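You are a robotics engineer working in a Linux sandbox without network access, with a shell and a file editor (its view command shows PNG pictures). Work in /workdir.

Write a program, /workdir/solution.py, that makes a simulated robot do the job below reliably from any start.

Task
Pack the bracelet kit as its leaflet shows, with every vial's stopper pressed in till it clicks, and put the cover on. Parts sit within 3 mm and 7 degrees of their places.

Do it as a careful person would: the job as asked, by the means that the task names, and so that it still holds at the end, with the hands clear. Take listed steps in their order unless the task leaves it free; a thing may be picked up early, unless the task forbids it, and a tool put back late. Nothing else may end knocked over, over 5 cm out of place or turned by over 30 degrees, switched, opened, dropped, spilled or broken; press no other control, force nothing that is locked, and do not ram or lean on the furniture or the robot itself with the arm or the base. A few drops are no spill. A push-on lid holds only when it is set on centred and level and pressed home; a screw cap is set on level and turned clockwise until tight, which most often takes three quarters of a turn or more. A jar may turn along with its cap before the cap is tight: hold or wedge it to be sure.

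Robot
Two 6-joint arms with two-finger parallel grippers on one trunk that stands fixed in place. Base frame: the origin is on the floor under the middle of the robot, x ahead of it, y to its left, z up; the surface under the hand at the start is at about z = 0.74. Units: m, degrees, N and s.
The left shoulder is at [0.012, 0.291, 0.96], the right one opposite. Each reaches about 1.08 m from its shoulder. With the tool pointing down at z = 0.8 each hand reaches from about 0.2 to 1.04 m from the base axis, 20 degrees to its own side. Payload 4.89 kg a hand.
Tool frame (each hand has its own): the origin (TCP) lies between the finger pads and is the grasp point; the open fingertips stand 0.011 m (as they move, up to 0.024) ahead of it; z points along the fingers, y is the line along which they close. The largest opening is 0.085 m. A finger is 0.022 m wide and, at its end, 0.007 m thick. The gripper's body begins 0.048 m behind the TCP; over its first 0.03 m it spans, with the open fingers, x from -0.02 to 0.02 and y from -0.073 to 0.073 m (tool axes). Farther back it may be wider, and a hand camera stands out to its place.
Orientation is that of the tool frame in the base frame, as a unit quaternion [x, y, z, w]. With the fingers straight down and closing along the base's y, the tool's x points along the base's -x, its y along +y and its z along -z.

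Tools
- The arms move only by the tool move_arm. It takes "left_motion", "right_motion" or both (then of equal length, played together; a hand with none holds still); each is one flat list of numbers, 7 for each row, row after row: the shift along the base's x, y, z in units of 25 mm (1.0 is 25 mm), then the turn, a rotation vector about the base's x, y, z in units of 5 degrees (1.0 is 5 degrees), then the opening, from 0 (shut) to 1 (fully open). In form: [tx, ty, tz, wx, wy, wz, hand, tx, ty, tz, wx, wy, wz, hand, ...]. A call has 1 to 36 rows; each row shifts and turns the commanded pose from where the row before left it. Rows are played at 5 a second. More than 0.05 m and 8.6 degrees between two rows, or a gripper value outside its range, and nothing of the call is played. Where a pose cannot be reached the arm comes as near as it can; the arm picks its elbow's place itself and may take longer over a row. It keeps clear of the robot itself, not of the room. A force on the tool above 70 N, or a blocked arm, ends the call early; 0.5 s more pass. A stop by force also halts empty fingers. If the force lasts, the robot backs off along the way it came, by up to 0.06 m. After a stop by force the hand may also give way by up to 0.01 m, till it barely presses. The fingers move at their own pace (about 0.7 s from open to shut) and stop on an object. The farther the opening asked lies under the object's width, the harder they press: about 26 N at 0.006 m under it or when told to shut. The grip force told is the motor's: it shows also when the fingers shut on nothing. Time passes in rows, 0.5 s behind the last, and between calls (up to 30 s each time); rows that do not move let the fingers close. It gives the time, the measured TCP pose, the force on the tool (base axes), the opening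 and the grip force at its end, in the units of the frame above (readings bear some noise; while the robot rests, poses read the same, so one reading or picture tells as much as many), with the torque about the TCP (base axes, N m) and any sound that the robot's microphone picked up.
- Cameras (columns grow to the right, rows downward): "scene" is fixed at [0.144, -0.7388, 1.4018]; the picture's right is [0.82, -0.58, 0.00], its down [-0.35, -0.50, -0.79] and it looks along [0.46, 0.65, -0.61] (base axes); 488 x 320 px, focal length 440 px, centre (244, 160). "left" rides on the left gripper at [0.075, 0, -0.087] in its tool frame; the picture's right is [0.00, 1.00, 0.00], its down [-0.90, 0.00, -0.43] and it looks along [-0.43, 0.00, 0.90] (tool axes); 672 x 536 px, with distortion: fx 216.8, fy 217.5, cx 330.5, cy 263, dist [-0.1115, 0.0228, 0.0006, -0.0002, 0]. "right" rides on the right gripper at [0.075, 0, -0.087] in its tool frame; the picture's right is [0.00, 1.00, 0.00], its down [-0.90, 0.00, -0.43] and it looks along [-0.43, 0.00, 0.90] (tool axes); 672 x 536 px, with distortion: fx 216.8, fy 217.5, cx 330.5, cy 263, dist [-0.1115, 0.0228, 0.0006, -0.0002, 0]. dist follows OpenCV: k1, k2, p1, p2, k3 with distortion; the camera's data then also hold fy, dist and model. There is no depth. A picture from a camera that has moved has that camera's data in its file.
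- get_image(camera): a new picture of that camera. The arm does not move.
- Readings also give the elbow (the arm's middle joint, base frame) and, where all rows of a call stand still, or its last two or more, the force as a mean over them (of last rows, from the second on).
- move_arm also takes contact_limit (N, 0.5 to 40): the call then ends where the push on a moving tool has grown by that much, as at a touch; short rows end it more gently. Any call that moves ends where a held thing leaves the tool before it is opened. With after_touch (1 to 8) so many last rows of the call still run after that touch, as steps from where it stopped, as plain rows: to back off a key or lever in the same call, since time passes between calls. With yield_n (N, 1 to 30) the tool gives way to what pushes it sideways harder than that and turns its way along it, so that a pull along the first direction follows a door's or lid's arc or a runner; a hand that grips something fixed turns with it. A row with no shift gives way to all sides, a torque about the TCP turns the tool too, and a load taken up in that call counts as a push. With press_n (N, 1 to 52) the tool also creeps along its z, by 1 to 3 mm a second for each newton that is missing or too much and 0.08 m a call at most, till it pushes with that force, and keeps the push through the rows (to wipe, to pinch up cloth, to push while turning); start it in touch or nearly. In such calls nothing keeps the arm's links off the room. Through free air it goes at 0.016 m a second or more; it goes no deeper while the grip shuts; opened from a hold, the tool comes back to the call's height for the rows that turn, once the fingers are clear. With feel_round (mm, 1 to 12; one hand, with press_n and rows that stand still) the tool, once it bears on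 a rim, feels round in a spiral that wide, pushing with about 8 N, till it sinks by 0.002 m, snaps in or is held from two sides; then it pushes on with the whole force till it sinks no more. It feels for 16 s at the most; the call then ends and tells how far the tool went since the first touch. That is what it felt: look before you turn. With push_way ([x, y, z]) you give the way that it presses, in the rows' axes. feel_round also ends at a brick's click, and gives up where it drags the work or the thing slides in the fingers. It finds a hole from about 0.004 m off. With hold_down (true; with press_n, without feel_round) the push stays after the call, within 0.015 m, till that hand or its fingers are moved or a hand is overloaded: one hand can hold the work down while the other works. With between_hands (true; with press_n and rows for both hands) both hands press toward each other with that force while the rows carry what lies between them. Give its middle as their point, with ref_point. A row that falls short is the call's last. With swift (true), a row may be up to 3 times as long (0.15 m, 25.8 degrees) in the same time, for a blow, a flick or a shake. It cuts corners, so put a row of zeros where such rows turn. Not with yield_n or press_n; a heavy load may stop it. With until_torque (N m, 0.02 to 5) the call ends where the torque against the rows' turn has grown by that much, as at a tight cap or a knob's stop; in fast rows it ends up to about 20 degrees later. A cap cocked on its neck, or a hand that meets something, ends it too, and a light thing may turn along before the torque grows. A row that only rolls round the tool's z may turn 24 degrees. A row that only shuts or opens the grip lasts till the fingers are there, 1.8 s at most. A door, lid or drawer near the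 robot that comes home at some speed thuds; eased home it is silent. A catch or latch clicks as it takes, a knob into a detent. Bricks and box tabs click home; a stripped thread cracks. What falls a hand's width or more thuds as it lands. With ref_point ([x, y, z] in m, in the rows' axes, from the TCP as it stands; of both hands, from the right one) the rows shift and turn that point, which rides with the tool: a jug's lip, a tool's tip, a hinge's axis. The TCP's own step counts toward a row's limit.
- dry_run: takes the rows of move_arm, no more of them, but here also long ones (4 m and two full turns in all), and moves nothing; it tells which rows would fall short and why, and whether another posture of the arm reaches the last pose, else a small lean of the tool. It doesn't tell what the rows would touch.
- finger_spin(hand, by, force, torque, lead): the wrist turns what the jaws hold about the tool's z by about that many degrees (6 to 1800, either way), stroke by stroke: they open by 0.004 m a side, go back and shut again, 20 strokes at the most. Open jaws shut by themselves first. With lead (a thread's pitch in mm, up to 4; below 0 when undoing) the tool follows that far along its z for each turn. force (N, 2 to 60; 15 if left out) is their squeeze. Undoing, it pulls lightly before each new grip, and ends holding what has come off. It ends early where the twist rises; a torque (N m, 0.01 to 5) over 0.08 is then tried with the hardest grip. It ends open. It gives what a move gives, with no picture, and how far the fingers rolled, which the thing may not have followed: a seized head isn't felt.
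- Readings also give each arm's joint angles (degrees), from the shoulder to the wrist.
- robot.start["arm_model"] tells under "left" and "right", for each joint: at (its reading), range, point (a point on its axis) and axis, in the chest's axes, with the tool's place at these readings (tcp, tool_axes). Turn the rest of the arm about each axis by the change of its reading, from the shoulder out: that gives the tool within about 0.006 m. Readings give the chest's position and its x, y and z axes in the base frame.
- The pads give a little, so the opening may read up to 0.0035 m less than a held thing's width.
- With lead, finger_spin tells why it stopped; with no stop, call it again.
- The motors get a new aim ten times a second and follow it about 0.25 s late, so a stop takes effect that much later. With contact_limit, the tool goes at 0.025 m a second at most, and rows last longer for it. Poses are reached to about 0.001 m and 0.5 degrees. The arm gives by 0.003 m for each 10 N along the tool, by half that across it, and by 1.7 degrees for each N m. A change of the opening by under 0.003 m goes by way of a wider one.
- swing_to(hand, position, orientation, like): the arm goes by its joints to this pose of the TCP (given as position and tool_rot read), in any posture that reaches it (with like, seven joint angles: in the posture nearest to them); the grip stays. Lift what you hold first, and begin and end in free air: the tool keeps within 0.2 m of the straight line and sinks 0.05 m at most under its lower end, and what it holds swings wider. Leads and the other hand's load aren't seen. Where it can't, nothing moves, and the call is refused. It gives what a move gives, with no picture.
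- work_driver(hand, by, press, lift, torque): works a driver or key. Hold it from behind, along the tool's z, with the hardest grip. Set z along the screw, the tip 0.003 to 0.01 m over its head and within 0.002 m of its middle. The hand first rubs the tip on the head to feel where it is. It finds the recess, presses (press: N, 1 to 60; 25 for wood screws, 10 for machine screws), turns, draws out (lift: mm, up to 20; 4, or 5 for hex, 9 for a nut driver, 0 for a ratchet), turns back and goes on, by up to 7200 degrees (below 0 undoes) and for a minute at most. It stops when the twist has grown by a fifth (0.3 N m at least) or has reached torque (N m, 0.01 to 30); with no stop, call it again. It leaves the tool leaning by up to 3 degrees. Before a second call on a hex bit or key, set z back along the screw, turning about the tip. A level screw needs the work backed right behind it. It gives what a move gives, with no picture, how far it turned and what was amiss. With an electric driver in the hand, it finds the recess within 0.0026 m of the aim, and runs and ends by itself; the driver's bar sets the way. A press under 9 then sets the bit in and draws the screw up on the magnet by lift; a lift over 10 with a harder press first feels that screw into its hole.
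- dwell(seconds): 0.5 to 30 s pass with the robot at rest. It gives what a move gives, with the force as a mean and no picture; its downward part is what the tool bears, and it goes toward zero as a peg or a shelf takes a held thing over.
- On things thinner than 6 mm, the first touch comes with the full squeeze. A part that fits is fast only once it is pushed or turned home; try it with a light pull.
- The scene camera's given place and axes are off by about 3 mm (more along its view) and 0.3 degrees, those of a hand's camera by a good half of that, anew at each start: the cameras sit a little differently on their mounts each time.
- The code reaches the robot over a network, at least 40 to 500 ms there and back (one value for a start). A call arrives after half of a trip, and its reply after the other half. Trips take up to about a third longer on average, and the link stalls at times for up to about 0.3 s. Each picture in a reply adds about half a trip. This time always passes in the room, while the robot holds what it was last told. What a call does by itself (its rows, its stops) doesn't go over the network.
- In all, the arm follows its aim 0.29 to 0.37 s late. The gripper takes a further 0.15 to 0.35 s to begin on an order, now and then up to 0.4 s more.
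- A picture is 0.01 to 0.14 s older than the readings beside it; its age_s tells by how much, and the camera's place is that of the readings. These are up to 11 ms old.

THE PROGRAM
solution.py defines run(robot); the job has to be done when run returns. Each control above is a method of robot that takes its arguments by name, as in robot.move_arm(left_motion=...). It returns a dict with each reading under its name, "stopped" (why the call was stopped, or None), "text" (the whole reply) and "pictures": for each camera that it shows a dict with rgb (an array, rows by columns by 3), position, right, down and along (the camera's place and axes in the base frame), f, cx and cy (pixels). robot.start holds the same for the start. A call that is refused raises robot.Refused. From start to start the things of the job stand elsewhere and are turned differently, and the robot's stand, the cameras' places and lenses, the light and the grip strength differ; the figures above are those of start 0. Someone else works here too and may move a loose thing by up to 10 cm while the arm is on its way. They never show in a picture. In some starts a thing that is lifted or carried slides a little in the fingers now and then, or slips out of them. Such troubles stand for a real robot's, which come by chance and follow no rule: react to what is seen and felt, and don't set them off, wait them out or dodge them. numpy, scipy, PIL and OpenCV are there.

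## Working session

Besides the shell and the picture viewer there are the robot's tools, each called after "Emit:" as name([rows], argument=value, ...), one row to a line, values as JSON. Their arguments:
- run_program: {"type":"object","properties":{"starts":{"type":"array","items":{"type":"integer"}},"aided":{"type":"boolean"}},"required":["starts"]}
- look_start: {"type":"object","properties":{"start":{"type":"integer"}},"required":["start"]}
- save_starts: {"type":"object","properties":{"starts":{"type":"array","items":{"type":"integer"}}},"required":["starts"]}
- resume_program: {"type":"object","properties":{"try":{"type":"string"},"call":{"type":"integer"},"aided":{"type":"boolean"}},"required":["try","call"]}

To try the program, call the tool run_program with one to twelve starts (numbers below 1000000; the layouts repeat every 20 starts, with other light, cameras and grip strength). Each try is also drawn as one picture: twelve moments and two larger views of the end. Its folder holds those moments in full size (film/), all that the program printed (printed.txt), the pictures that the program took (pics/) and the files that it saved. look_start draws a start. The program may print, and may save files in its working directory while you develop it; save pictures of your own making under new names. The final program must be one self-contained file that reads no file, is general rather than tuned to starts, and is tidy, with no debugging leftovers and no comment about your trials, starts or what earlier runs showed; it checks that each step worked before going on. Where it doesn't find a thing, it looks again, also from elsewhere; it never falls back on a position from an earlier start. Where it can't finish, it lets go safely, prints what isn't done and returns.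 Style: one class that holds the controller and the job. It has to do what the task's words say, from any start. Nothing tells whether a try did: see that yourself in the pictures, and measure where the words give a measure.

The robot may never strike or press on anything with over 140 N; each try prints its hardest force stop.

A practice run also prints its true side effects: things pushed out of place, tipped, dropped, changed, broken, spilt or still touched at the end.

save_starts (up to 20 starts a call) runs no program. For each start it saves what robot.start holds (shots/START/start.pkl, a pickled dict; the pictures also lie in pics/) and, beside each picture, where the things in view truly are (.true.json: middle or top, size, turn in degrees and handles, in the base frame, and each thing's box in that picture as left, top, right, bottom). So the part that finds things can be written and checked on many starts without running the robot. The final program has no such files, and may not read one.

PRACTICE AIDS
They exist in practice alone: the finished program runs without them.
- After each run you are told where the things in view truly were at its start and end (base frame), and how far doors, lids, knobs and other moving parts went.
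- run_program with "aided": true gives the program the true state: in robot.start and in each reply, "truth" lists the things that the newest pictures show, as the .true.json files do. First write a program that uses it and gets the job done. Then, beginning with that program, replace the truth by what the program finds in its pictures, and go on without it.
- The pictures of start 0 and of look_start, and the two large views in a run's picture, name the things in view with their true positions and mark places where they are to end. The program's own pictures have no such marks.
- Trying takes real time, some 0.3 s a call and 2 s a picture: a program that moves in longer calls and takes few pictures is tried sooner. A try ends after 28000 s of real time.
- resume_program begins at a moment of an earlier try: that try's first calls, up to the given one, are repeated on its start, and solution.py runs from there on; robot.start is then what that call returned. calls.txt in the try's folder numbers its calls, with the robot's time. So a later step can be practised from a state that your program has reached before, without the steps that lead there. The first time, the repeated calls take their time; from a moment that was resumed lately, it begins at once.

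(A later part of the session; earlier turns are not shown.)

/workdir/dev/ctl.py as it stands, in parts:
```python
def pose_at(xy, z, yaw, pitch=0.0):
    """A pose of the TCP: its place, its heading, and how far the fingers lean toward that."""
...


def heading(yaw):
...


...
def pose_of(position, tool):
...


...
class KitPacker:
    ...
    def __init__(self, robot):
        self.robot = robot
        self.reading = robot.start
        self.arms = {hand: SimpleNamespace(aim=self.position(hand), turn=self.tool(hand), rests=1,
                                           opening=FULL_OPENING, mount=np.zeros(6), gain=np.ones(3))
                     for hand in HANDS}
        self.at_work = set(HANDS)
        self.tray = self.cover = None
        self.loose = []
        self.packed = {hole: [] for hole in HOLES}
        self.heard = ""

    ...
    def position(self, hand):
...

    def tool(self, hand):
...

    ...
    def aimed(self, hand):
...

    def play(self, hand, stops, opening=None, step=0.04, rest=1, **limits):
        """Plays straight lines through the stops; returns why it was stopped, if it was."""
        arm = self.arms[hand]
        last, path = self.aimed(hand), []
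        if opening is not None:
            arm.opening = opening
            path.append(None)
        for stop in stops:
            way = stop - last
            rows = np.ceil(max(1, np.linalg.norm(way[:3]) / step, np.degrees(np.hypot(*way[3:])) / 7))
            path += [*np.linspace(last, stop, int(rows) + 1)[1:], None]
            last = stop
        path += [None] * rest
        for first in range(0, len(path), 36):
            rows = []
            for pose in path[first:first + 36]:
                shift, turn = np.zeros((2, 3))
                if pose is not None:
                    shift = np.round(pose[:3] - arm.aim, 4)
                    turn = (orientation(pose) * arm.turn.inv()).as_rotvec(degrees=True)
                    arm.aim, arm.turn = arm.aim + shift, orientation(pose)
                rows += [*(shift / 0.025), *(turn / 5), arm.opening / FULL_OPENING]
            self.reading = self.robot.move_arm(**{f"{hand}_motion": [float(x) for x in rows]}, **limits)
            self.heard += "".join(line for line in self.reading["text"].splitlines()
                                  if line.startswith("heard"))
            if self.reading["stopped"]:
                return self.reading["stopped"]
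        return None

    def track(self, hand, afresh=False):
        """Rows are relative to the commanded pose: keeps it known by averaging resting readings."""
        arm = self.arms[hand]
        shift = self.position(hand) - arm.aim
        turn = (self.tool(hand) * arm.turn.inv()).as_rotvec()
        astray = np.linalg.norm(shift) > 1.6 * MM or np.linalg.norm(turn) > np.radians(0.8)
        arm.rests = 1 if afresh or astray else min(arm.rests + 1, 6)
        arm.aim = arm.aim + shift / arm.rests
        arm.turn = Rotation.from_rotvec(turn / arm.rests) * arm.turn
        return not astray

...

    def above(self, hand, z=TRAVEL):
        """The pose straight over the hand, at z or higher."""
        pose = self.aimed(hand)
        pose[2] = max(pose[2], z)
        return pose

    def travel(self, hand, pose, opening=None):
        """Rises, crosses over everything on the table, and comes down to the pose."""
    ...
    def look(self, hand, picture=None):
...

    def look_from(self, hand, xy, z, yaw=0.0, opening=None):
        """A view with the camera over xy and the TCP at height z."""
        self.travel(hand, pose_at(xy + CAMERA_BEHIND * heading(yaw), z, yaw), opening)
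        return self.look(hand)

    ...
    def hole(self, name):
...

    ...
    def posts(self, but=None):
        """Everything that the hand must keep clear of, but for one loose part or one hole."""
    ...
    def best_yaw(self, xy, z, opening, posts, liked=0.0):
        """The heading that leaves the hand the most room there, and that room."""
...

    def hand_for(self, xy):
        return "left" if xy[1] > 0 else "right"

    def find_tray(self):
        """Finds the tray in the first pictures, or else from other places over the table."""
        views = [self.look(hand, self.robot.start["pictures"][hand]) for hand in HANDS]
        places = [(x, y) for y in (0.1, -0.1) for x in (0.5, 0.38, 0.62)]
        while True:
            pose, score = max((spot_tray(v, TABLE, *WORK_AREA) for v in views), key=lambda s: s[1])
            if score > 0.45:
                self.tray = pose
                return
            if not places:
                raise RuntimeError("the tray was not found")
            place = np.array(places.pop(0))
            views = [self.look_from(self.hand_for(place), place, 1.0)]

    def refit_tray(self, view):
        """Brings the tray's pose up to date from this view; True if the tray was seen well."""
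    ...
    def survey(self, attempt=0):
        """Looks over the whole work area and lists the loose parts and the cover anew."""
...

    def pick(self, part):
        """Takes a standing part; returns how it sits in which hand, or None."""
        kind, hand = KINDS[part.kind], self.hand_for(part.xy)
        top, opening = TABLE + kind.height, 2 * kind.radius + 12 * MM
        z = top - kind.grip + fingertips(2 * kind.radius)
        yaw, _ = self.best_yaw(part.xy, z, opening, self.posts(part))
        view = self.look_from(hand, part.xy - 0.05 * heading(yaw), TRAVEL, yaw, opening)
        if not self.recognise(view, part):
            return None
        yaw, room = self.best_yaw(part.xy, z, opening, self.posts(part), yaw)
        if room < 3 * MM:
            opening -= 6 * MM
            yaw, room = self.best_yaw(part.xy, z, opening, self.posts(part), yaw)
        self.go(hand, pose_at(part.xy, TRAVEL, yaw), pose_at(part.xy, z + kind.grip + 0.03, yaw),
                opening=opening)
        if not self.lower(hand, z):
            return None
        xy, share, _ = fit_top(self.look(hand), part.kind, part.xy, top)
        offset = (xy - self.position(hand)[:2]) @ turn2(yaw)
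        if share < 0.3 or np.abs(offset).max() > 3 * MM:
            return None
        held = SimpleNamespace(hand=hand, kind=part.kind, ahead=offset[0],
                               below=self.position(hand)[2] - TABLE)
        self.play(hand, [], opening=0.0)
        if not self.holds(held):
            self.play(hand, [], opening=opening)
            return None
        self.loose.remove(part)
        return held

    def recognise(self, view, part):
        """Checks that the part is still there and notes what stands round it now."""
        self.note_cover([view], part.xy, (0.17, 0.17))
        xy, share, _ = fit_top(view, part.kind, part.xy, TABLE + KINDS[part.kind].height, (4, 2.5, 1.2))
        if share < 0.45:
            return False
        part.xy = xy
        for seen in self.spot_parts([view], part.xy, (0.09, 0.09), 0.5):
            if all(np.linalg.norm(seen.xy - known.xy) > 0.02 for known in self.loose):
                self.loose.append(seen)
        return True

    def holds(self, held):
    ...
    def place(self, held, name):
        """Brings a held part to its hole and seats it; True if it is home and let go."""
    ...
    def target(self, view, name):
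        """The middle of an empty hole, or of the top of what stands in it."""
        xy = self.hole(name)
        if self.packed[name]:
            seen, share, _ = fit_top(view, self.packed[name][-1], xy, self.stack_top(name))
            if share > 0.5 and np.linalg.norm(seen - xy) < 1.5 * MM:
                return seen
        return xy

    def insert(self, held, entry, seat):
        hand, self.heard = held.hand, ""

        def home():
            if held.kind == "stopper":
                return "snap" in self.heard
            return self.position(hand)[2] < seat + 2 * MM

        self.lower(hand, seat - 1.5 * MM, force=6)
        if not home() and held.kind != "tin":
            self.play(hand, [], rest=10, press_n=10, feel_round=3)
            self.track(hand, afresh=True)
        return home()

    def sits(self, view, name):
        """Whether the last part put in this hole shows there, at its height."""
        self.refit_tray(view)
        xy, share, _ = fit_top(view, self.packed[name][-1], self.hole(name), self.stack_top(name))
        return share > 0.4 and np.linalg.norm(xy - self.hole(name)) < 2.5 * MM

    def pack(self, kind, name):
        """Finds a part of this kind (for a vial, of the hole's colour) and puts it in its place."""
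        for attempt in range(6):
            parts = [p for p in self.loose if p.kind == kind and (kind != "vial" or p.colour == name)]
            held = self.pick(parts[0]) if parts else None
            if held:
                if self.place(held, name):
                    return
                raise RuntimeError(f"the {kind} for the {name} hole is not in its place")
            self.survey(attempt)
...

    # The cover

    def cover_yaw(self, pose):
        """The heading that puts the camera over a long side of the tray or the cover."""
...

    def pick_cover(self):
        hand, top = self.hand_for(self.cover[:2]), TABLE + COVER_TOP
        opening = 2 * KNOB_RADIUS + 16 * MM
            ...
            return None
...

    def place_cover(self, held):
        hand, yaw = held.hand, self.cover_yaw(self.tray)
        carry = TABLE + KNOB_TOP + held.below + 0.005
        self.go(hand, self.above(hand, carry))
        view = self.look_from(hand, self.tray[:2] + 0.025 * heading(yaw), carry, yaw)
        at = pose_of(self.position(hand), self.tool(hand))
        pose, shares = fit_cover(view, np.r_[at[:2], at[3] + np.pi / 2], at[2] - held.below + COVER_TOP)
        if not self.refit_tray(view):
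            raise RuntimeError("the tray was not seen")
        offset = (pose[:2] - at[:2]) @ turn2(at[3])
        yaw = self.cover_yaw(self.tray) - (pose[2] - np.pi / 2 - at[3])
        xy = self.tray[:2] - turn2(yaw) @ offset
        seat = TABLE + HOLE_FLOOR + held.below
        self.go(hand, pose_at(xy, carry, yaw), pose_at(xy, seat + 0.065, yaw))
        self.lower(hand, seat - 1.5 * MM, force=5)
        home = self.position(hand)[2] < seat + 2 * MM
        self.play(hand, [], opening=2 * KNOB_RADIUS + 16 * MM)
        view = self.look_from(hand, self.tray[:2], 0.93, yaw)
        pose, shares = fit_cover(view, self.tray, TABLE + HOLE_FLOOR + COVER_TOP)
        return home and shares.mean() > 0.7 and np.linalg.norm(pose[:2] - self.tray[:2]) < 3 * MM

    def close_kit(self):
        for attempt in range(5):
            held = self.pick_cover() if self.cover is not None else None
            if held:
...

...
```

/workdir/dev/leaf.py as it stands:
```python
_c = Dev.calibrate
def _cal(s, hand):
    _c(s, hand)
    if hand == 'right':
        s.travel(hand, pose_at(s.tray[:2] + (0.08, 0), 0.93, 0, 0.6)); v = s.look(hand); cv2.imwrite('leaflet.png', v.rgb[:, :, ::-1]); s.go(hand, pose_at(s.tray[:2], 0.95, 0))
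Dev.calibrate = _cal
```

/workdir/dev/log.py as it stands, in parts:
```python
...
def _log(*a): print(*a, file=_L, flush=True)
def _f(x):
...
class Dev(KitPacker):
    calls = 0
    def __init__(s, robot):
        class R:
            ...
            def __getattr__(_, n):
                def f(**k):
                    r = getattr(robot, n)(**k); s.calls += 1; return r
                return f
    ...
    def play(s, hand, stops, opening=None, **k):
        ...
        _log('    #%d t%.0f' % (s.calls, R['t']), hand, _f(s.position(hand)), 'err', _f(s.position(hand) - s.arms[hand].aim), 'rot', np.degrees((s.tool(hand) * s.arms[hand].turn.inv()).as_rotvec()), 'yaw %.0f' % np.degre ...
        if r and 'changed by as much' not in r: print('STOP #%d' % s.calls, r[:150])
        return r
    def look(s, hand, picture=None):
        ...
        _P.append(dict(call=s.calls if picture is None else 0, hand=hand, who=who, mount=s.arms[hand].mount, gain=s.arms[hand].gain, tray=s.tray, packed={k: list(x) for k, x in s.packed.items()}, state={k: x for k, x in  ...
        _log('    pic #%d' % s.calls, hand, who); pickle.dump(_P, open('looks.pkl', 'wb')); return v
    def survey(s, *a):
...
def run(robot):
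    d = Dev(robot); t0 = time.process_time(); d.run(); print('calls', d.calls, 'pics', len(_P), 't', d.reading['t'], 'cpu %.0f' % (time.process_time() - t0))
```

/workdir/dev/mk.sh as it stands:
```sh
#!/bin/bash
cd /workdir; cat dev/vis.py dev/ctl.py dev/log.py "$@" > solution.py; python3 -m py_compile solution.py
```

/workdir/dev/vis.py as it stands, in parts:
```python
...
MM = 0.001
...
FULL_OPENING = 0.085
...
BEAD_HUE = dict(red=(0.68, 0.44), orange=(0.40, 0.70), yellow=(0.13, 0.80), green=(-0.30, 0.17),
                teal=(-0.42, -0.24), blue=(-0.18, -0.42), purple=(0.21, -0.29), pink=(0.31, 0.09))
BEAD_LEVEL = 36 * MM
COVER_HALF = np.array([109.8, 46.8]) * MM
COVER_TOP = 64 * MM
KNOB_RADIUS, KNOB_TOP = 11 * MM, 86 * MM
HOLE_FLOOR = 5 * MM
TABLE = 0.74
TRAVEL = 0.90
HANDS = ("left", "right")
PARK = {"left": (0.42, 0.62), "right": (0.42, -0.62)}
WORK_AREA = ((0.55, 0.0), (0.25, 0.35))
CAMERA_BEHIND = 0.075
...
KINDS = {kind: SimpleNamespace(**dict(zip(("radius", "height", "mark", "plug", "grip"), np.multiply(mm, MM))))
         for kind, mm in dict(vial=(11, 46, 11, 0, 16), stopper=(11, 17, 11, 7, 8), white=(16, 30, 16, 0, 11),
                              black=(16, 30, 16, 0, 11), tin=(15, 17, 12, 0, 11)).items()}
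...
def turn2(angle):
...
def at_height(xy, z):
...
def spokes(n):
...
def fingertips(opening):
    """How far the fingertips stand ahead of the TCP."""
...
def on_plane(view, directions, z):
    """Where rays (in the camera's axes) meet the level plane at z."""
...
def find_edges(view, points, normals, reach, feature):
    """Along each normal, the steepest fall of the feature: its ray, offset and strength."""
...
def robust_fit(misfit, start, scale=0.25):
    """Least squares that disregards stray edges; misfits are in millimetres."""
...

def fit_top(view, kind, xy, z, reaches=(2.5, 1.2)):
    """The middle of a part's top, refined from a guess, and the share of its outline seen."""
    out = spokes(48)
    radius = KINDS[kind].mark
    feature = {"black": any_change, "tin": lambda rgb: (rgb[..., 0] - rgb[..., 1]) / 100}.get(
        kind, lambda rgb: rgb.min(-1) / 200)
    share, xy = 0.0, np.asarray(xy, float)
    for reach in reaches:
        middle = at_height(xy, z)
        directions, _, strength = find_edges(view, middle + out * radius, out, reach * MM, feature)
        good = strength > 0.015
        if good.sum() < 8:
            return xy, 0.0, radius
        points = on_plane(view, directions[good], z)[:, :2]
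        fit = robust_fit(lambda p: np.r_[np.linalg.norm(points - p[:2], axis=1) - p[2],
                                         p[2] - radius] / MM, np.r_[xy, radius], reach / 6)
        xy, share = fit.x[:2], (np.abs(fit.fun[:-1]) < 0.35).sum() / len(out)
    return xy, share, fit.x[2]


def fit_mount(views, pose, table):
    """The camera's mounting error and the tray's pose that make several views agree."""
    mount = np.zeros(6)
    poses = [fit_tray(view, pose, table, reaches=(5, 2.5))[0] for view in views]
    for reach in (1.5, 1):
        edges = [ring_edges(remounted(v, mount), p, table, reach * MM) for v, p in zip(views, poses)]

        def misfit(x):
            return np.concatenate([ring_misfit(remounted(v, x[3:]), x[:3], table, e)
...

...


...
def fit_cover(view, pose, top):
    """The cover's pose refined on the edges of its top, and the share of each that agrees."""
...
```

```bash
cd /workdir/dev && cat > ed.py <<'E'
class F:
    def __init__(s,p): s.p=p; s.s=open(p).read()
    def cut(s,a,b,new):
        i=s.s.index(a); j=s.s.index(b,i+1) if b else len(s.s); s.s=s.s[:i]+new+s.s[j:]
    def rep(s,a,b):
        assert s.s.count(a)>=1,a; s.s=s.s.replace(a,b)
    def save(s): open(s.p,'w').write(s.s)
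E
python3 - <<'E'
from ed import F
f=F('vis.py')
f.cut('def fit_top','def fit_mount','''def fit_top(view, kind, xy, z, reaches=(2.5, 1.2)):
    """The middle of a part's top, refined from a guess, and the share of its outline seen."""
    out = spokes(48)
    feature = {"black": any_change, "tin": lambda rgb: (rgb[..., 0] - rgb[..., 1]) / 100}.get(
        kind, lambda rgb: rgb.min(-1) / 200)
    circles = [(KINDS[kind].mark, 1)] + [(VIAL_BORE, -1)] * (kind == "vial")
    xy = np.asarray(xy, float)
    for reach in reaches:
        edges = []
        for index, (radius, way) in enumerate(circles):
            directions, _, strength = find_edges(view, at_height(xy, z) + out * radius, way * out,
                                                 reach * MM, feature)
            edges += [(*point[:2], index, spoke) for spoke, point in enumerate(on_plane(view, directions, z))
                      if strength[spoke] > 0.012]
        if len(edges) < 8:
            return xy, 0.0
        edges, radii = np.array(edges), np.array(circles)[:, 0]

        def misfit(p):
            off = np.linalg.norm(edges[:, :2] - p[:2], axis=1) - p[2:][edges[:, 2].astype(int)]
            return np.r_[off, p[2:] - radii] / MM

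        fit = robust_fit(misfit, np.r_[xy, radii], reach / 6)
        xy, agreeing = fit.x[:2], np.abs(fit.fun[:len(edges)]) < 0.35
    return xy, len(set(edges[agreeing, 3])) / len(out)


''')
f.rep('BEAD_LEVEL = 36 * MM','BEAD_LEVEL = 36 * MM\nVIAL_BORE = 8.8 * MM')
f.rep('HOLE_FLOOR = 5 * MM','HOLE_FLOOR, PLATE_TOP = 5 * MM, 4 * MM')
f.rep('PARK = {"left": (0.42, 0.62), "right": (0.42, -0.62)}','PARK = {"left": (0.45, 0.52), "right": (0.45, -0.52)}\nREACH = 0.88')
f.save()
f=F('ctl.py')
f.rep('xy, share, _ = fit_top','xy, share = fit_top'); f.rep('seen, share, _ = fit_top','seen, share = fit_top')
f.cut('        self.arms = {','        self.at_work =','''        self.arms = {hand: SimpleNamespace(
            axis=np.array(robot.start["arm_model"][hand]["point"][0][:2]),
            aim=self.position(hand), turn=self.tool(hand), doubt=0.3, opening=FULL_OPENING,
            mount=np.zeros(6), gain=np.ones(3)) for hand in HANDS}
''')
f.cut('    def play(','        for first in range','''    def play(self, hand, path, opening=None, **limits):
        """Plays a row for each pose (None stands still); returns why it was stopped, if it was."""
        arm = self.arms[hand]
        if opening is not None:
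            arm.opening, path = opening, [None, *path]
''')
f.cut('    def track(','    def above(','''    def lose_track(self, hand):
        """After a stop the robot takes about the measured pose for the commanded one."""
        arm = self.arms[hand]
        arm.aim, arm.turn, arm.doubt = self.position(hand), self.tool(hand), 20.0

    def track(self, hand):
        """Rows start from the commanded pose, so each resting reading refines where that lies."""
        arm = self.arms[hand]
        shift = self.position(hand) - arm.aim
        turn = (self.tool(hand) * arm.turn.inv()).as_rotvec()
        off = max(np.linalg.norm(shift) / MM, np.degrees(np.linalg.norm(turn)) / 0.4)
        if off > 3.5:
            arm.doubt = 20.0
        weight = arm.doubt / (1 + arm.doubt)
        arm.aim, arm.turn = arm.aim + weight * shift, Rotation.from_rotvec(weight * turn) * arm.turn
        arm.doubt = weight + 0.002
        return weight * off < 0.8

    def go(self, hand, *stops, opening=None):
        """Moves through free air, easing into each stop; True if the hand arrived."""
        for _ in range(3):
            last, path = self.aimed(hand), []
            for stop in stops:
                way = stop - last
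                rows = 3 + int(max(np.linalg.norm(way[:3]) / 0.028, np.degrees(np.hypot(*way[3:])) / 5))
                path += [last + way * np.sin(np.pi / 2 * (row + 1) / rows) ** 2 for row in range(rows)]
                last = stop
            if self.play(hand, path, opening):
                self.lose_track(hand)
                return False
            if self.track(hand):
                return True
            stops, opening = stops[-1:], None
        return False

    def lower(self, hand, z, force=5):
        """Goes straight down to z, or until the tool meets something; True if it got there."""
        start, end = self.aimed(hand), self.aimed(hand)
        end[2] = z
        path = np.linspace(start, end, 2 + int(abs(start[2] - z) / (4 * MM)))[1:]
        if self.play(hand, list(path), contact_limit=force):
            self.arms[hand].aim[2] = self.position(hand)[2]
        return self.position(hand)[2] < z + 2.5 * MM

''')
f.rep('''        self.travel(hand, pose_at(xy + CAMERA_BEHIND * heading(yaw), z, yaw), opening)
''','''        axis = self.arms[hand].axis
        out = xy + CAMERA_BEHIND * heading(yaw) - axis
        out *= min(1, (REACH - 0.3 * max(z - TRAVEL, 0)) / np.linalg.norm(out))
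        self.travel(hand, pose_at(axis + out, z, yaw), opening)
''')
f.rep('"""A view with the camera over xy and the TCP at height z."""','"""A view with the TCP at height z and the camera over xy, or as near as it reaches."""')
f.cut('    def hand_for','    def find_tray','''    def stretch(self, hand, *places):
        return max(np.linalg.norm(xy - self.arms[hand].axis) for xy in places)

    def hand_for(self, *places):
        return min(HANDS, key=lambda hand: self.stretch(hand, *places))

''')
f.cut('    def pick(','    def recognise','''    def pick(self, hand, part):
        """Takes a standing part; returns how it sits in the hand, or None."""
        kind = KINDS[part.kind]
        top = TABLE + kind.height
        z = top - kind.grip + fingertips(2 * kind.radius)
        for second_look in (False, True):
            opening = 2 * kind.radius + 12 * MM
            yaw, _ = self.best_yaw(part.xy, z, opening, self.posts(part))
            view = self.look_from(hand, part.xy - 0.05 * heading(yaw), TRAVEL, yaw, opening)
            if not self.recognise(view, part):
                return None
            yaw, room = self.best_yaw(part.xy, z, opening, self.posts(part), yaw)
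            if room < 3 * MM:
                opening -= 6 * MM
                yaw, room = self.best_yaw(part.xy, z, opening, self.posts(part), yaw)
            self.go(hand, pose_at(part.xy, TRAVEL, yaw), pose_at(part.xy, z + kind.grip + 0.03, yaw),
                    opening=opening)
            if not self.lower(hand, z):
                continue
            xy, share = fit_top(self.look(hand), part.kind, part.xy, top)
            if share > 0.4 and np.linalg.norm(xy - part.xy) < 1.5 * MM:
                part.xy = (part.xy + xy) / 2
            elif not second_look:
                continue
            held = SimpleNamespace(hand=hand, kind=part.kind, below=self.position(hand)[2] - TABLE,
                                   ahead=(part.xy - self.position(hand)[:2]) @ heading(yaw))
            self.play(hand, [], opening=0.0)
            if self.holds(held):
                self.loose.remove(part)
                return held
            self.play(hand, [], opening=opening)
        return None

''')
f.rep('''            self.play(hand, [], rest=10, press_n=10, feel_round=3)
            self.track(hand, afresh=True)''','''            self.play(hand, [None] * 10, press_n=10, feel_round=3)
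            self.lose_track(hand)''')
f.rep('return share > 0.4 and np.linalg.norm(xy - self.hole(name)) < 2.5 * MM','return share > 0.25 and np.linalg.norm(xy - self.hole(name)) < 2.5 * MM')
f.cut('    def pack(','    # The cover','''    def choose(self, kind, name):
        """The loose part to put in this hole; stoppers are shared out so that all are in reach."""
        parts = [p for p in self.loose if p.kind == kind and (kind != "vial" or p.colour == name)]
        if kind != "stopper" or not parts:
            return parts[0] if parts else None
        holes = [name] + [c for c in BEAD_HUE if c != name and self.packed[c] == ["vial"]]
        holes = [self.hole(c) for c in holes[:len(parts)]]
        cost = [[self.stretch(self.hand_for(p.xy, xy), p.xy, xy) ** 12 for p in parts[:len(holes)]]
                for xy in holes]
        return parts[linear_sum_assignment(cost)[1][0]]

    def pack(self, kind, name):
        """Finds a part of this kind (for a vial, of the hole's colour) and puts it in its place."""
        for attempt in range(6):
            part = self.choose(kind, name)
            held = part and self.pick(self.hand_for(part.xy, self.hole(name)), part)
            if held:
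                if self.place(held, name):
                    return
                raise RuntimeError(f"the {kind} for the {name} hole is not in its place")
            self.survey(attempt)
        raise RuntimeError(f"no {kind} for the {name} hole was found")

''')
f.rep('hand, top = self.hand_for(self.cover[:2]), TABLE','hand, top = self.hand_for(self.cover[:2], self.tray[:2]), TABLE')
f.cut('    def place_cover','    def close_kit','''    def place_cover(self, held):
        hand = held.hand
        carry, seat = TABLE + KNOB_TOP + held.below + 0.005, TABLE + PLATE_TOP + held.below
        for _ in range(4):
            yaw = self.cover_yaw(self.tray)
            self.go(hand, self.above(hand, carry))
            view = self.look_from(hand, self.tray[:2] + 0.025 * heading(yaw), carry, yaw)
            at = pose_of(self.position(hand), self.tool(hand))
            pose, shares = fit_cover(view, np.r_[at[:2], at[3] + np.pi / 2], at[2] - held.below + COVER_TOP)
            if not self.refit_tray(view):
                continue
            offset = (pose[:2] - at[:2]) @ turn2(at[3])
            yaw = self.cover_yaw(self.tray) - (pose[2] - np.pi / 2 - at[3])
            xy = self.tray[:2] - turn2(yaw) @ offset
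            self.go(hand, pose_at(xy, carry, yaw), pose_at(xy, seat + 0.065, yaw))
            self.lower(hand, seat - 1.5 * MM, force=4)
            if self.position(hand)[2] < seat + 2.5 * MM:
                break
        self.play(hand, [], opening=2 * KNOB_RADIUS + 16 * MM)
        view = self.look_from(hand, self.tray[:2], 0.93, yaw)
        pose, shares = fit_cover(view, self.tray, TABLE + PLATE_TOP + COVER_TOP)
        return shares.mean() > 0.7 and np.linalg.norm(pose[:2] - self.tray[:2]) < 3 * MM

''')
f.save()
f=F('log.py')
f.rep("if r and 'changed by as much' not in r: print('STOP #%d' % s.calls, r[:150])","if r and 'changed by as much' not in r and 'it sank and' not in r: print('STOP #%d' % s.calls, r[:150])\n        if 'feel_round' in k: s.feels += 1")
f.rep("    calls = 0\n","    calls = feels = 0\n")
f.rep("r = getattr(robot, n)(**k); s.calls += 1; return r","r = getattr(robot, n)(**k); s.calls += 1; s.truth = r.get('truth') if n == 'get_image' else None; return r")
f.rep("        _log('    pic #%d' % s.calls, hand, who);","""        T = getattr(s, 'truth', None); _P[-1]['truth'] = T
        for t in (T['things'] if isinstance(T, dict) else T or []):
            d = s.tool(hand).inv().apply(np.array(t['centre']) - s.position(hand))
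            if np.linalg.norm(d) < 0.07 and s.arms[hand].opening == 0: _log('      TRUE', t['name'], _f(d), 'tilt', t.get('tilt'))
            elif t.get('tilt', 0) > 3 and t['name'].split()[-1] in ('vial', 'stopper', 'reel', 'tin', 'cover', 'tray'): _log('      TILTED', t['name'], t['centre'], t['tilt'], t['yaw'])
        _log('    pic #%d' % s.calls, hand, who);""")
f.rep("print('calls', d.calls,","print('feels', d.feels, 'calls', d.calls,")
f.save()
E
sed -i "s/cv2.imwrite('leaflet.png', v.rgb\[:, :, ::-1\])/cv2.imwrite('leaflet.png', np.uint8(v.rgb[:, :, ::-1]))/; s/s.tray\[:2\] + (0.08, 0), 0.93, 0, 0.6/s.tray[:2] + (0.06, 0), 0.93, 0, 0.7/" leaf.py
python3 t13.py 009_start0 009_start1; python3 - <<'E'
s=open('leaf.py').read().replace("if hand == 'right':","if hand == s.hand_for(s.tray[:2]):"); open('leaf.py','w').write(s)
E
./mk.sh dev/leaf.py
```

```text
('vial', 'right') [0.4 0.4] 1.0/0.8  [-0.3  0.7] 1.0/0.9  [ 0.1 -0.2] 1.0/0.8  [-0.4  0.4] 1.0/0.9  [-0.3  0.5] 1.0/0.8
('vial', 'left') [0.5 0.1] 1.0/0.9  [0.2 0.2] 1.0/1.0  [0.5 0.2] 1.0/1.0
('stopper', 'right') [-0.   0.2] 0.9/1.0  [-0.   0.1] 0.9/0.9  [-0.2  0.4] 0.9/0.9  [-2.   1.1] 0.9/0.1  [0.1 0.2] 0.8/0.9
('stopper', 'left') [0.1 0. ] 1.0/1.0  [0.1 0.1] 0.9/1.0  [-0.1  0.1] 0.9/1.0  [-0.2 -0.3] 0.8/1.0
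('white', 'left') [-0.3  0.2] 0.8/0.9
('black', 'right') [ 0.1 -0.2] 0.8/0.9
('vial', 'right') [0.4 0.4] 1.0/1.0  [ 0.1 -0.1] 1.0/0.8  [0.3 0.3] 1.0/1.0  [0.2 0.3] 1.0/0.9
('vial', 'left') [ 0.7 -0.1] 1.0/0.6  [ 0.5 -0.1] 1.0/1.0  [0.1 0.3] 1.0/0.9  [ 0.4 -0.1] 1.0/0.9  [-0.6 -0.4] 1.0/0.9
('stopper', 'right') [-0.   0.6] 0.9/1.0  [0.3 0.4] 0.8/1.0
('stopper', 'left') [0.3 0.1] 0.9/1.0  [ 0.4 -0.1] 0.9/1.0  [ 0.2 -0.4] 0.9/1.0  [0.1 0. ] 0.9/1.0  [0.4 0.2] 0.9/1.0  [0.2 0.1] 0.9/1.0
('white', 'left') [0.3 0.1] 0.9/1.0
('black', 'right') [-0.1  0. ] 0.7/0.8
('tin', 'left') [0.1 0.1] 1.0/1.0
```

Emit:
run_program(starts=[2,3,4,5,6,7], aided=true)

```text
start 2: the program crashed; ended at 351 s after 150 calls; force stops 0; side effects: vial bung2 is still touched; picture: runs/012_start2/film.png
truly, at the start (base frame, m): kit tray middle [0.63, 0.044, 0.75], turned -92.0 degrees; red bead vial middle [0.542, -0.18, 0.763], turned -167.0 degrees; orange bead vial middle [0.616, 0.215, 0.763], turned -6.0 degrees; yellow bead vial middle [0.485, -0.124, 0.763], turned -162.0 degrees; green bead vial middle [0.73, 0.296, 0.763], turned -153.0 degrees; teal bead vial middle [0.57, 0.301, 0.763], turned -130.0 degrees; blue bead vial middle [0.466, 0.019, 0.763], turned -101.0 degrees; purple bead vial middle [0.535, 0.167, 0.763], turned 163.0 degrees; pink bead vial middle [0.652, -0.2, 0.763], turned 118.0 degrees; black elastic reel middle [0.546, -0.243, 0.755], turned -11.0 degrees; white elastic reel middle [0.521, 0.076, 0.755], turned -164.0 degrees; clasp tin middle [0.685, 0.212, 0.748], turned -103.0 degrees; kit cover middle [0.755, 0.033, 0.783], turned -88.0 degrees; vial stopper middle [0.453, -0.047, 0.748], turned -136.0 degrees; vial stopper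 middle [0.529, -0.069, 0.748], turned -179.0 degrees; vial stopper middle [0.467, 0.23, 0.748], turned 178.0 degrees
truly, at the end (base frame, m): kit tray middle [0.63, 0.044, 0.75], turned -92.0 degrees; red bead vial middle [0.655, 0.128, 0.768], turned -167.0 degrees; orange bead vial middle [0.653, 0.091, 0.768], turned 44.0 degrees; yellow bead vial middle [0.651, 0.053, 0.768], turned -112.0 degrees; green bead vial middle [0.649, 0.014, 0.768], turned -103.0 degrees; teal bead vial middle [0.613, 0.13, 0.768], turned -130.0 degrees; blue bead vial middle [0.611, 0.092, 0.768], turned -56.0 degrees; purple bead vial middle [0.61, 0.054, 0.768], turned -152.0 degrees; pink bead vial middle [0.608, 0.016, 0.768], turned 163.0 degrees; black elastic reel middle [0.546, -0.243, 0.755], turned -11.0 degrees; white elastic reel middle [0.521, 0.076, 0.755], turned -164.0 degrees; clasp tin middle [0.685, 0.212, 0.748], turned -103.0 degrees; kit cover middle [0.755, 0.033, 0.783], turned -88.0 degrees; vial stopper middle [0.453, -0.047, 0.748], turned -136.0 degrees; vial stopper middle [0.529, -0.069, 0.748], turned -179.0 degrees; vial stopper middle [0.467, 0.229, 0.749], turned 178.0 degrees
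survey #38 19
Traceback (most recent call last):
  File "solution.py", line 1052, in run
    d = Dev(robot); t0 = time.process_time(); d.run(); print('feels', d.feels, 'calls', d.calls, 'pics', len(_P), 't', d.reading['t'], 'cpu %.0f' % (time.process_time() - t0))
                                              ~~~~~^^
  File "solution.py", line 985, in run
    self.pack(kind, name)
    ~~~~~~~~~^^^^^^^^^^^^
  File "solution.py", line 1046, in w
    _log('  >', name, _f(a), '#%d' % s.calls); r = g(s, *a, **k); _log('  <', name, _f(r))
                                                   ~^^^^^^^^^^^^
  File "solution.py", line 910, in pack
    held = part and self.pick(self.hand_for(part.xy, self.hole(name)), part)
                    ~~~~~~~~~^^^^^^^^^^^^^^^^^^^^^^^^^^^^^^^^^^^^^^^^^^^^^^^
  File "solution.py", line 1046, in w
    _log('  >', name, _f(a), '#%d' % s.calls); r = g(s, *a, **k); _log('  <', name, _f(r))
                                                   ~^^^^^^^^^^^^
  File "solution.py", line 821, in pick
    self.loose.remove(part)
    ~~~~~~~~~~~~~~~~~^^^^^^
ValueError: The truth value of an array with more than one element is ambiguous. Use a.any() or a.all()

start 3: the program crashed; ended at 408 s after 160 calls; force stops 0; side effects: vial bung0 is still touched; picture: runs/012_start3/film.png
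truly, at the start (base frame, m): kit tray middle [0.539, -0.009, 0.75], turned -90.0 degrees; red bead vial middle [0.413, -0.122, 0.763], turned 36.0 degrees; orange bead vial middle [0.47, 0.159, 0.763], turned 56.0 degrees; yellow bead vial middle [0.397, -0.017, 0.763], turned -63.0 degrees; green bead vial middle [0.365, 0.261, 0.763], turned 140.0 degrees; teal bead vial middle [0.583, 0.179, 0.763], turned 41.0 degrees; blue bead vial middle [0.535, -0.226, 0.763], turned 131.0 degrees; purple bead vial middle [0.41, 0.218, 0.763], turned -91.0 degrees; pink bead vial middle [0.752, -0.222, 0.763], turned -25.0 degrees; black elastic reel middle [0.575, -0.308, 0.755], turned 108.0 degrees; white elastic reel middle [0.652, 0.232, 0.755], turned -114.0 degrees; clasp tin middle [0.394, 0.089, 0.748], turned 6.0 degrees; kit cover middle [0.676, -0.012, 0.783], turned -90.0 degrees; vial stopper middle [0.364, -0.067, 0.748], turned 131.0 degrees; vial stopper middle [0.346, -0.014, 0.748], turned 117.0 degrees; vial stopper middle [0.683, 0.13, 0.748], turned -149.0 degrees
truly, at the end (base frame, m): kit tray middle [0.542, -0.015, 0.75], turned -90.0 degrees; red bead vial middle [0.563, 0.07, 0.768], turned 34.0 degrees; orange bead vial middle [0.564, 0.033, 0.768], turned 110.0 degrees; yellow bead vial middle [0.564, -0.006, 0.768], turned -8.0 degrees; green bead vial middle [0.564, -0.043, 0.768], turned -166.0 degrees; teal bead vial middle [0.52, 0.07, 0.768], turned 40.0 degrees; blue bead vial middle [0.521, 0.032, 0.768], turned -180.0 degrees; purple bead vial middle [0.521, -0.006, 0.768], turned -42.0 degrees; pink bead vial middle [0.52, -0.043, 0.768], turned 25.0 degrees; black elastic reel middle [0.575, -0.308, 0.755], turned 108.0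 degrees; white elastic reel middle [0.652, 0.232, 0.755], turned -114.0 degrees; clasp tin middle [0.394, 0.089, 0.748], turned 6.0 degrees; kit cover middle [0.676, -0.012, 0.783], turned -90.0 degrees; vial stopper middle [0.363, -0.069, 0.749], turned 130.0 degrees; vial stopper middle [0.346, -0.014, 0.748], turned 117.0 degrees; vial stopper middle [0.683, 0.13, 0.748], turned -149.0 degrees
survey #38 19
Traceback (most recent call last):
  File "solution.py", line 1052, in run
    d = Dev(robot); t0 = time.process_time(); d.run(); print('feels', d.feels, 'calls', d.calls, 'pics', len(_P), 't', d.reading['t'], 'cpu %.0f' % (time.process_time() - t0))
                                              ~~~~~^^
  File "solution.py", line 985, in run
    self.pack(kind, name)
    ~~~~~~~~~^^^^^^^^^^^^
  File "solution.py", line 1046, in w
    _log('  >', name, _f(a), '#%d' % s.calls); r = g(s, *a, **k); _log('  <', name, _f(r))
                                                   ~^^^^^^^^^^^^
  File "solution.py", line 910, in pack
    held = part and self.pick(self.hand_for(part.xy, self.hole(name)), part)
                    ~~~~~~~~~^^^^^^^^^^^^^^^^^^^^^^^^^^^^^^^^^^^^^^^^^^^^^^^
  File "solution.py", line 1046, in w
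    _log('  >', name, _f(a), '#%d' % s.calls); r = g(s, *a, **k); _log('  <', name, _f(r))
                                                   ~^^^^^^^^^^^^
  File "solution.py", line 821, in pick
    self.loose.remove(part)
    ~~~~~~~~~~~~~~~~~^^^^^^
ValueError: The truth value of an array with more than one element is ambiguous. Use a.any() or a.all()

start 4: the program ran to its end; ended at 115 s after 48 calls; force stops 0; side effects: none; picture: runs/012_start4/film.png
truly, at the start (base frame, m): kit tray middle [0.575, 0.09, 0.75], turned -90.0 degrees; red bead vial middle [0.648, -0.063, 0.763], turned 46.0 degrees; orange bead vial middle [0.569, 0.245, 0.763], turned 75.0 degrees; yellow bead vial middle [0.49, -0.135, 0.763], turned 135.0 degrees; green bead vial middle [0.475, 0.093, 0.763], turned 15.0 degrees; teal bead vial middle [0.442, 0.154, 0.763], turned -88.0 degrees; blue bead vial middle [0.736, -0.044, 0.763], turned -127.0 degrees; purple bead vial middle [0.468, 0.271, 0.763], turned 116.0 degrees; pink bead vial middle [0.535, -0.13, 0.763], turned -95.0 degrees; black elastic reel middle [0.732, -0.163, 0.755], turned -68.0 degrees; white elastic reel middle [0.442, 0.351, 0.755], turned -172.0 degrees; clasp tin middle [0.393, 0.166, 0.748], turned 25.0 degrees; kit cover middle [0.73, 0.146, 0.783], turned -85.0 degrees; vial stopper middle [0.49, 0.174, 0.748], turned -165.0 degrees; vial stopper middle [0.63, 0.279, 0.748], turned -140.0 degrees; vial stopper middle [0.484, 0.037, 0.748], turned -42.0 degrees
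truly, at the end (base frame, m): kit tray middle [0.575, 0.09, 0.75], turned -90.0 degrees; red bead vial middle [0.589, -0.096, 0.751], turned 151.0 degrees; orange bead vial middle [0.569, 0.245, 0.763], turned 75.0 degrees; yellow bead vial middle [0.49, -0.135, 0.763], turned 135.0 degrees; green bead vial middle [0.475, 0.093, 0.763], turned 15.0 degrees; teal bead vial middle [0.442, 0.154, 0.763], turned -88.0 degrees; blue bead vial middle [0.736, -0.044, 0.763], turned -127.0 degrees; purple bead vial middle [0.468, 0.271, 0.763], turned 116.0 degrees; pink bead vial middle [0.535, -0.13, 0.763], turned -95.0 degrees; black elastic reel middle [0.732, -0.163, 0.755], turned -68.0 degrees; clasp tin middle [0.393, 0.166, 0.748], turned 25.0 degrees; kit cover middle [0.73, 0.146, 0.783], turned -85.0 degrees; vial stopper middle [0.49, 0.174, 0.748], turned -165.0 degrees; vial stopper middle [0.63, 0.279, 0.748], turned -140.0 degrees; vial stopper middle [0.484, 0.037, 0.748], turned -42.0 degrees; vial stopper middle [0.576, 0.307, 0.748], turned 82.0 degrees
survey #38 19
STOP #45 stopped in row 11 (left hand): the held thing left the tool; the commanded pose is now the measured one
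FAIL #46 place ({hand=left kind=vial below=0.0541 ahead=-0.0003},red)
Not done: the vial for the red hole is not in its place.
feels 0 calls 48 pics 22 t 114.8 cpu 12

start 5: the program crashed; ended at 364 s after 156 calls; force stops 0; side effects: vial bung3 is still touched; picture: runs/012_start5/film.png
truly, at the start (base frame, m): kit tray middle [0.53, -0.006, 0.75], turned -92.0 degrees; red bead vial middle [0.537, -0.299, 0.763], turned 146.0 degrees; orange bead vial middle [0.628, 0.158, 0.763], turned 154.0 degrees; yellow bead vial middle [0.606, -0.273, 0.763], turned 40.0 degrees; green bead vial middle [0.712, 0.216, 0.763], turned -85.0 degrees; teal bead vial middle [0.485, 0.18, 0.763], turned 62.0 degrees; blue bead vial middle [0.44, 0.131, 0.763], turned -97.0 degrees; purple bead vial middle [0.45, 0.067, 0.763], turned 168.0 degrees; pink bead vial middle [0.414, -0.158, 0.763], turned -172.0 degrees; black elastic reel middle [0.563, -0.224, 0.755], turned 0.0 degrees; white elastic reel middle [0.403, -0.018, 0.755], turned -163.0 degrees; clasp tin middle [0.69, 0.146, 0.748], turned 159.0 degrees; kit cover middle [0.67, -0.049, 0.783], turned -93.0 degrees; vial stopper middle [0.389, 0.224, 0.748], turned 106.0 degrees; vial stopper middle [0.354, -0.002, 0.748], turned -163.0 degrees; vial stopper middle [0.507, -0.17, 0.748], turned 127.0 degrees
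truly, at the end (base frame, m): kit tray middle [0.532, -0.003, 0.75], turned -93.0 degrees; red bead vial middle [0.558, 0.081, 0.768], turned 145.0 degrees; orange bead vial middle [0.556, 0.043, 0.768], turned -157.0 degrees; yellow bead vial middle [0.554, 0.005, 0.768], turned 89.0 degrees; green bead vial middle [0.552, -0.032, 0.768], turned -36.0 degrees; teal bead vial middle [0.515, 0.083, 0.768], turned 61.0 degrees; blue bead vial middle [0.513, 0.044, 0.768], turned -147.0 degrees; purple bead vial middle [0.511, 0.008, 0.768], turned -147.0 degrees; pink bead vial middle [0.51, -0.032, 0.768], turned -127.0 degrees; black elastic reel middle [0.563, -0.224, 0.755], turned 0.0 degrees; white elastic reel middle [0.403, -0.018, 0.755], turned -163.0 degrees; clasp tin middle [0.69, 0.146, 0.748], turned 159.0 degrees; kit cover middle [0.67, -0.049, 0.783], turned -93.0 degrees; vial stopper middle [0.389, 0.224, 0.748], turned 106.0 degrees; vial stopper middle [0.354, -0.002, 0.748], turned -163.0 degrees; vial stopper middle [0.507, -0.17, 0.748], turned 127.0 degrees
survey #38 19
Traceback (most recent call last):
  File "solution.py", line 1052, in run
    d = Dev(robot); t0 = time.process_time(); d.run(); print('feels', d.feels, 'calls', d.calls, 'pics', len(_P), 't', d.reading['t'], 'cpu %.0f' % (time.process_time() - t0))
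                                              ~~~~~^^
  File "solution.py", line 985, in run
    self.pack(kind, name)
    ~~~~~~~~~^^^^^^^^^^^^
  File "solution.py", line 1046, in w
    _log('  >', name, _f(a), '#%d' % s.calls); r = g(s, *a, **k); _log('  <', name, _f(r))
                                                   ~^^^^^^^^^^^^
  File "solution.py", line 910, in pack
    held = part and self.pick(self.hand_for(part.xy, self.hole(name)), part)
                    ~~~~~~~~~^^^^^^^^^^^^^^^^^^^^^^^^^^^^^^^^^^^^^^^^^^^^^^^
  File "solution.py", line 1046, in w
    _log('  >', name, _f(a), '#%d' % s.calls); r = g(s, *a, **k); _log('  <', name, _f(r))
                                                   ~^^^^^^^^^^^^
  File "solution.py", line 821, in pick
    self.loose.remove(part)
    ~~~~~~~~~~~~~~~~~^^^^^^
ValueError: The truth value of an array with more than one element is ambiguous. Use a.any() or a.all()

start 6: the program crashed; ended at 402 s after 158 calls; force stops 0; side effects: vial bung2 is still touched; picture: runs/012_start6/film.png
truly, at the start (base frame, m): kit tray middle [0.625, -0.06, 0.75], turned -90.0 degrees; red bead vial middle [0.708, -0.037, 0.763], turned 92.0 degrees; orange bead vial middle [0.806, 0.106, 0.763], turned -122.0 degrees; yellow bead vial middle [0.582, -0.388, 0.763], turned 60.0 degrees; green bead vial middle [0.531, 0.007, 0.763], turned -77.0 degrees; teal bead vial middle [0.536, -0.054, 0.763], turned -68.0 degrees; blue bead vial middle [0.449, -0.142, 0.763], turned 74.0 degrees; purple bead vial middle [0.572, 0.174, 0.763], turned -109.0 degrees; pink bead vial middle [0.499, -0.302, 0.763], turned 169.0 degrees; black elastic reel middle [0.557, -0.282, 0.755], turned 78.0 degrees; white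 elastic reel middle [0.468, 0.005, 0.755], turned -166.0 degrees; clasp tin middle [0.451, 0.162, 0.748], turned -100.0 degrees; kit cover middle [0.785, -0.071, 0.783], turned -90.0 degrees; vial stopper middle [0.49, -0.086, 0.748], turned -47.0 degrees; vial stopper middle [0.502, 0.103, 0.748], turned 42.0 degrees; vial stopper middle [0.739, 0.196, 0.748], turned -14.0 degrees
truly, at the end (base frame, m): kit tray middle [0.625, -0.064, 0.75], turned -91.0 degrees; red bead vial middle [0.649, 0.02, 0.768], turned 91.0 degrees; orange bead vial middle [0.648, -0.018, 0.768], turned -178.0 degrees; yellow bead vial middle [0.647, -0.056, 0.768], turned 3.0 degrees; green bead vial middle [0.646, -0.094, 0.768], turned -132.0 degrees; teal bead vial middle [0.606, 0.021, 0.768], turned -67.0 degrees; blue bead vial middle [0.605, -0.017, 0.768], turned 24.0 degrees; purple bead vial middle [0.605, -0.055, 0.768], turned -159.0 degrees; pink bead vial middle [0.603, -0.093, 0.768], turned 119.0 degrees; black elastic reel middle [0.557, -0.282, 0.755], turned 78.0 degrees; white elastic reel middle [0.468, 0.005, 0.755], turned -166.0 degrees; clasp tin middle [0.451, 0.162, 0.748], turned -100.0 degrees; kit cover middle [0.785, -0.071, 0.783], turned -90.0 degrees; vial stopper middle [0.49, -0.086, 0.748], turned -47.0 degrees; vial stopper middle [0.502, 0.103, 0.748], turned 42.0 degrees; vial stopper middle [0.739, 0.196, 0.749], turned -14.0 degrees
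survey #38 19
Traceback (most recent call last):
  File "solution.py", line 1052, in run
    d = Dev(robot); t0 = time.process_time(); d.run(); print('feels', d.feels, 'calls', d.calls, 'pics', len(_P), 't', d.reading['t'], 'cpu %.0f' % (time.process_time() - t0))
                                              ~~~~~^^
  File "solution.py", line 985, in run
    self.pack(kind, name)
    ~~~~~~~~~^^^^^^^^^^^^
  File "solution.py", line 1046, in w
    _log('  >', name, _f(a), '#%d' % s.calls); r = g(s, *a, **k); _log('  <', name, _f(r))
                                                   ~^^^^^^^^^^^^
  File "solution.py", line 910, in pack
    held = part and self.pick(self.hand_for(part.xy, self.hole(name)), part)
                    ~~~~~~~~~^^^^^^^^^^^^^^^^^^^^^^^^^^^^^^^^^^^^^^^^^^^^^^^
  File "solution.py", line 1046, in w
    _log('  >', name, _f(a), '#%d' % s.calls); r = g(s, *a, **k); _log('  <', name, _f(r))
                                                   ~^^^^^^^^^^^^
  File "solution.py", line 821, in pick
    self.loose.remove(part)
    ~~~~~~~~~~~~~~~~~^^^^^^
ValueError: The truth value of an array with more than one element is ambiguous. Use a.any() or a.all()

start 7: the program crashed; ended at 405 s after 160 calls; force stops 0; side effects: vial bung3 is still touched; picture: runs/012_start7/film.png
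truly, at the start (base frame, m): kit tray middle [0.527, -0.037, 0.75], turned -92.0 degrees; red bead vial middle [0.43, -0.234, 0.763], turned 143.0 degrees; orange bead vial middle [0.455, 0.17, 0.763], turned 26.0 degrees; yellow bead vial middle [0.569, -0.184, 0.763], turned 0.0 degrees; green bead vial middle [0.608, 0.107, 0.763], turned -106.0 degrees; teal bead vial middle [0.416, -0.009, 0.763], turned 174.0 degrees; blue bead vial middle [0.411, -0.363, 0.763], turned 31.0 degrees; purple bead vial middle [0.671, 0.132, 0.763], turned -88.0 degrees; pink bead vial middle [0.479, -0.275, 0.763], turned 128.0 degrees; black elastic reel middle [0.363, -0.13, 0.755], turned 43.0 degrees; white elastic reel middle [0.429, -0.132, 0.755], turned -148.0 degrees; clasp tin middle [0.399, 0.118, 0.748], turned 43.0 degrees; kit cover middle [0.666, -0.087, 0.783], turned 91.0 degrees; vial stopper middle [0.436, 0.046, 0.748], turned 57.0 degrees; vial stopper middle [0.366, 0.199, 0.748], turned -161.0 degrees; vial stopper middle [0.442, 0.221, 0.748], turned -175.0 degrees
truly, at the end (base frame, m): kit tray middle [0.529, -0.044, 0.75], turned -93.0 degrees; red bead vial middle [0.555, 0.039, 0.768], turned 142.0 degrees; orange bead vial middle [0.552, 0.001, 0.768], turned -30.0 degrees; yellow bead vial middle [0.55, -0.037, 0.768], turned 50.0 degrees; green bead vial middle [0.548, -0.074, 0.768], turned -56.0 degrees; teal bead vial middle [0.512, 0.042, 0.768], turned 173.0 degrees; blue bead vial middle [0.511, 0.003, 0.768], turned 77.0 degrees; purple bead vial middle [0.509, -0.034, 0.768], turned -43.0 degrees; pink bead vial middle [0.507, -0.072, 0.768], turned 172.0 degrees; black elastic reel middle [0.363, -0.13, 0.755], turned 43.0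 degrees; white elastic reel middle [0.429, -0.132, 0.755], turned -148.0 degrees; clasp tin middle [0.399, 0.118, 0.748], turned 43.0 degrees; kit cover middle [0.666, -0.087, 0.783], turned 91.0 degrees; vial stopper middle [0.436, 0.046, 0.748], turned 57.0 degrees; vial stopper middle [0.366, 0.199, 0.748], turned -161.0 degrees; vial stopper middle [0.442, 0.221, 0.748], turned -175.0 degrees
survey #38 19
Traceback (most recent call last):
  File "solution.py", line 1052, in run
    d = Dev(robot); t0 = time.process_time(); d.run(); print('feels', d.feels, 'calls', d.calls, 'pics', len(_P), 't', d.reading['t'], 'cpu %.0f' % (time.process_time() - t0))
                                              ~~~~~^^
  File "solution.py", line 985, in run
    self.pack(kind, name)
    ~~~~~~~~~^^^^^^^^^^^^
  File "solution.py", line 1046, in w
    _log('  >', name, _f(a), '#%d' % s.calls); r = g(s, *a, **k); _log('  <', name, _f(r))
                                                   ~^^^^^^^^^^^^
  File "solution.py", line 910, in pack
    held = part and self.pick(self.hand_for(part.xy, self.hole(name)), part)
                    ~~~~~~~~~^^^^^^^^^^^^^^^^^^^^^^^^^^^^^^^^^^^^^^^^^^^^^^^
  File "solution.py", line 1046, in w
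    _log('  >', name, _f(a), '#%d' % s.calls); r = g(s, *a, **k); _log('  <', name, _f(r))
                                                   ~^^^^^^^^^^^^
  File "solution.py", line 821, in pick
    self.loose.remove(part)
    ~~~~~~~~~~~~~~~~~^^^^^^
ValueError: The truth value of an array with more than one element is ambiguous. Use a.any() or a.all()
```

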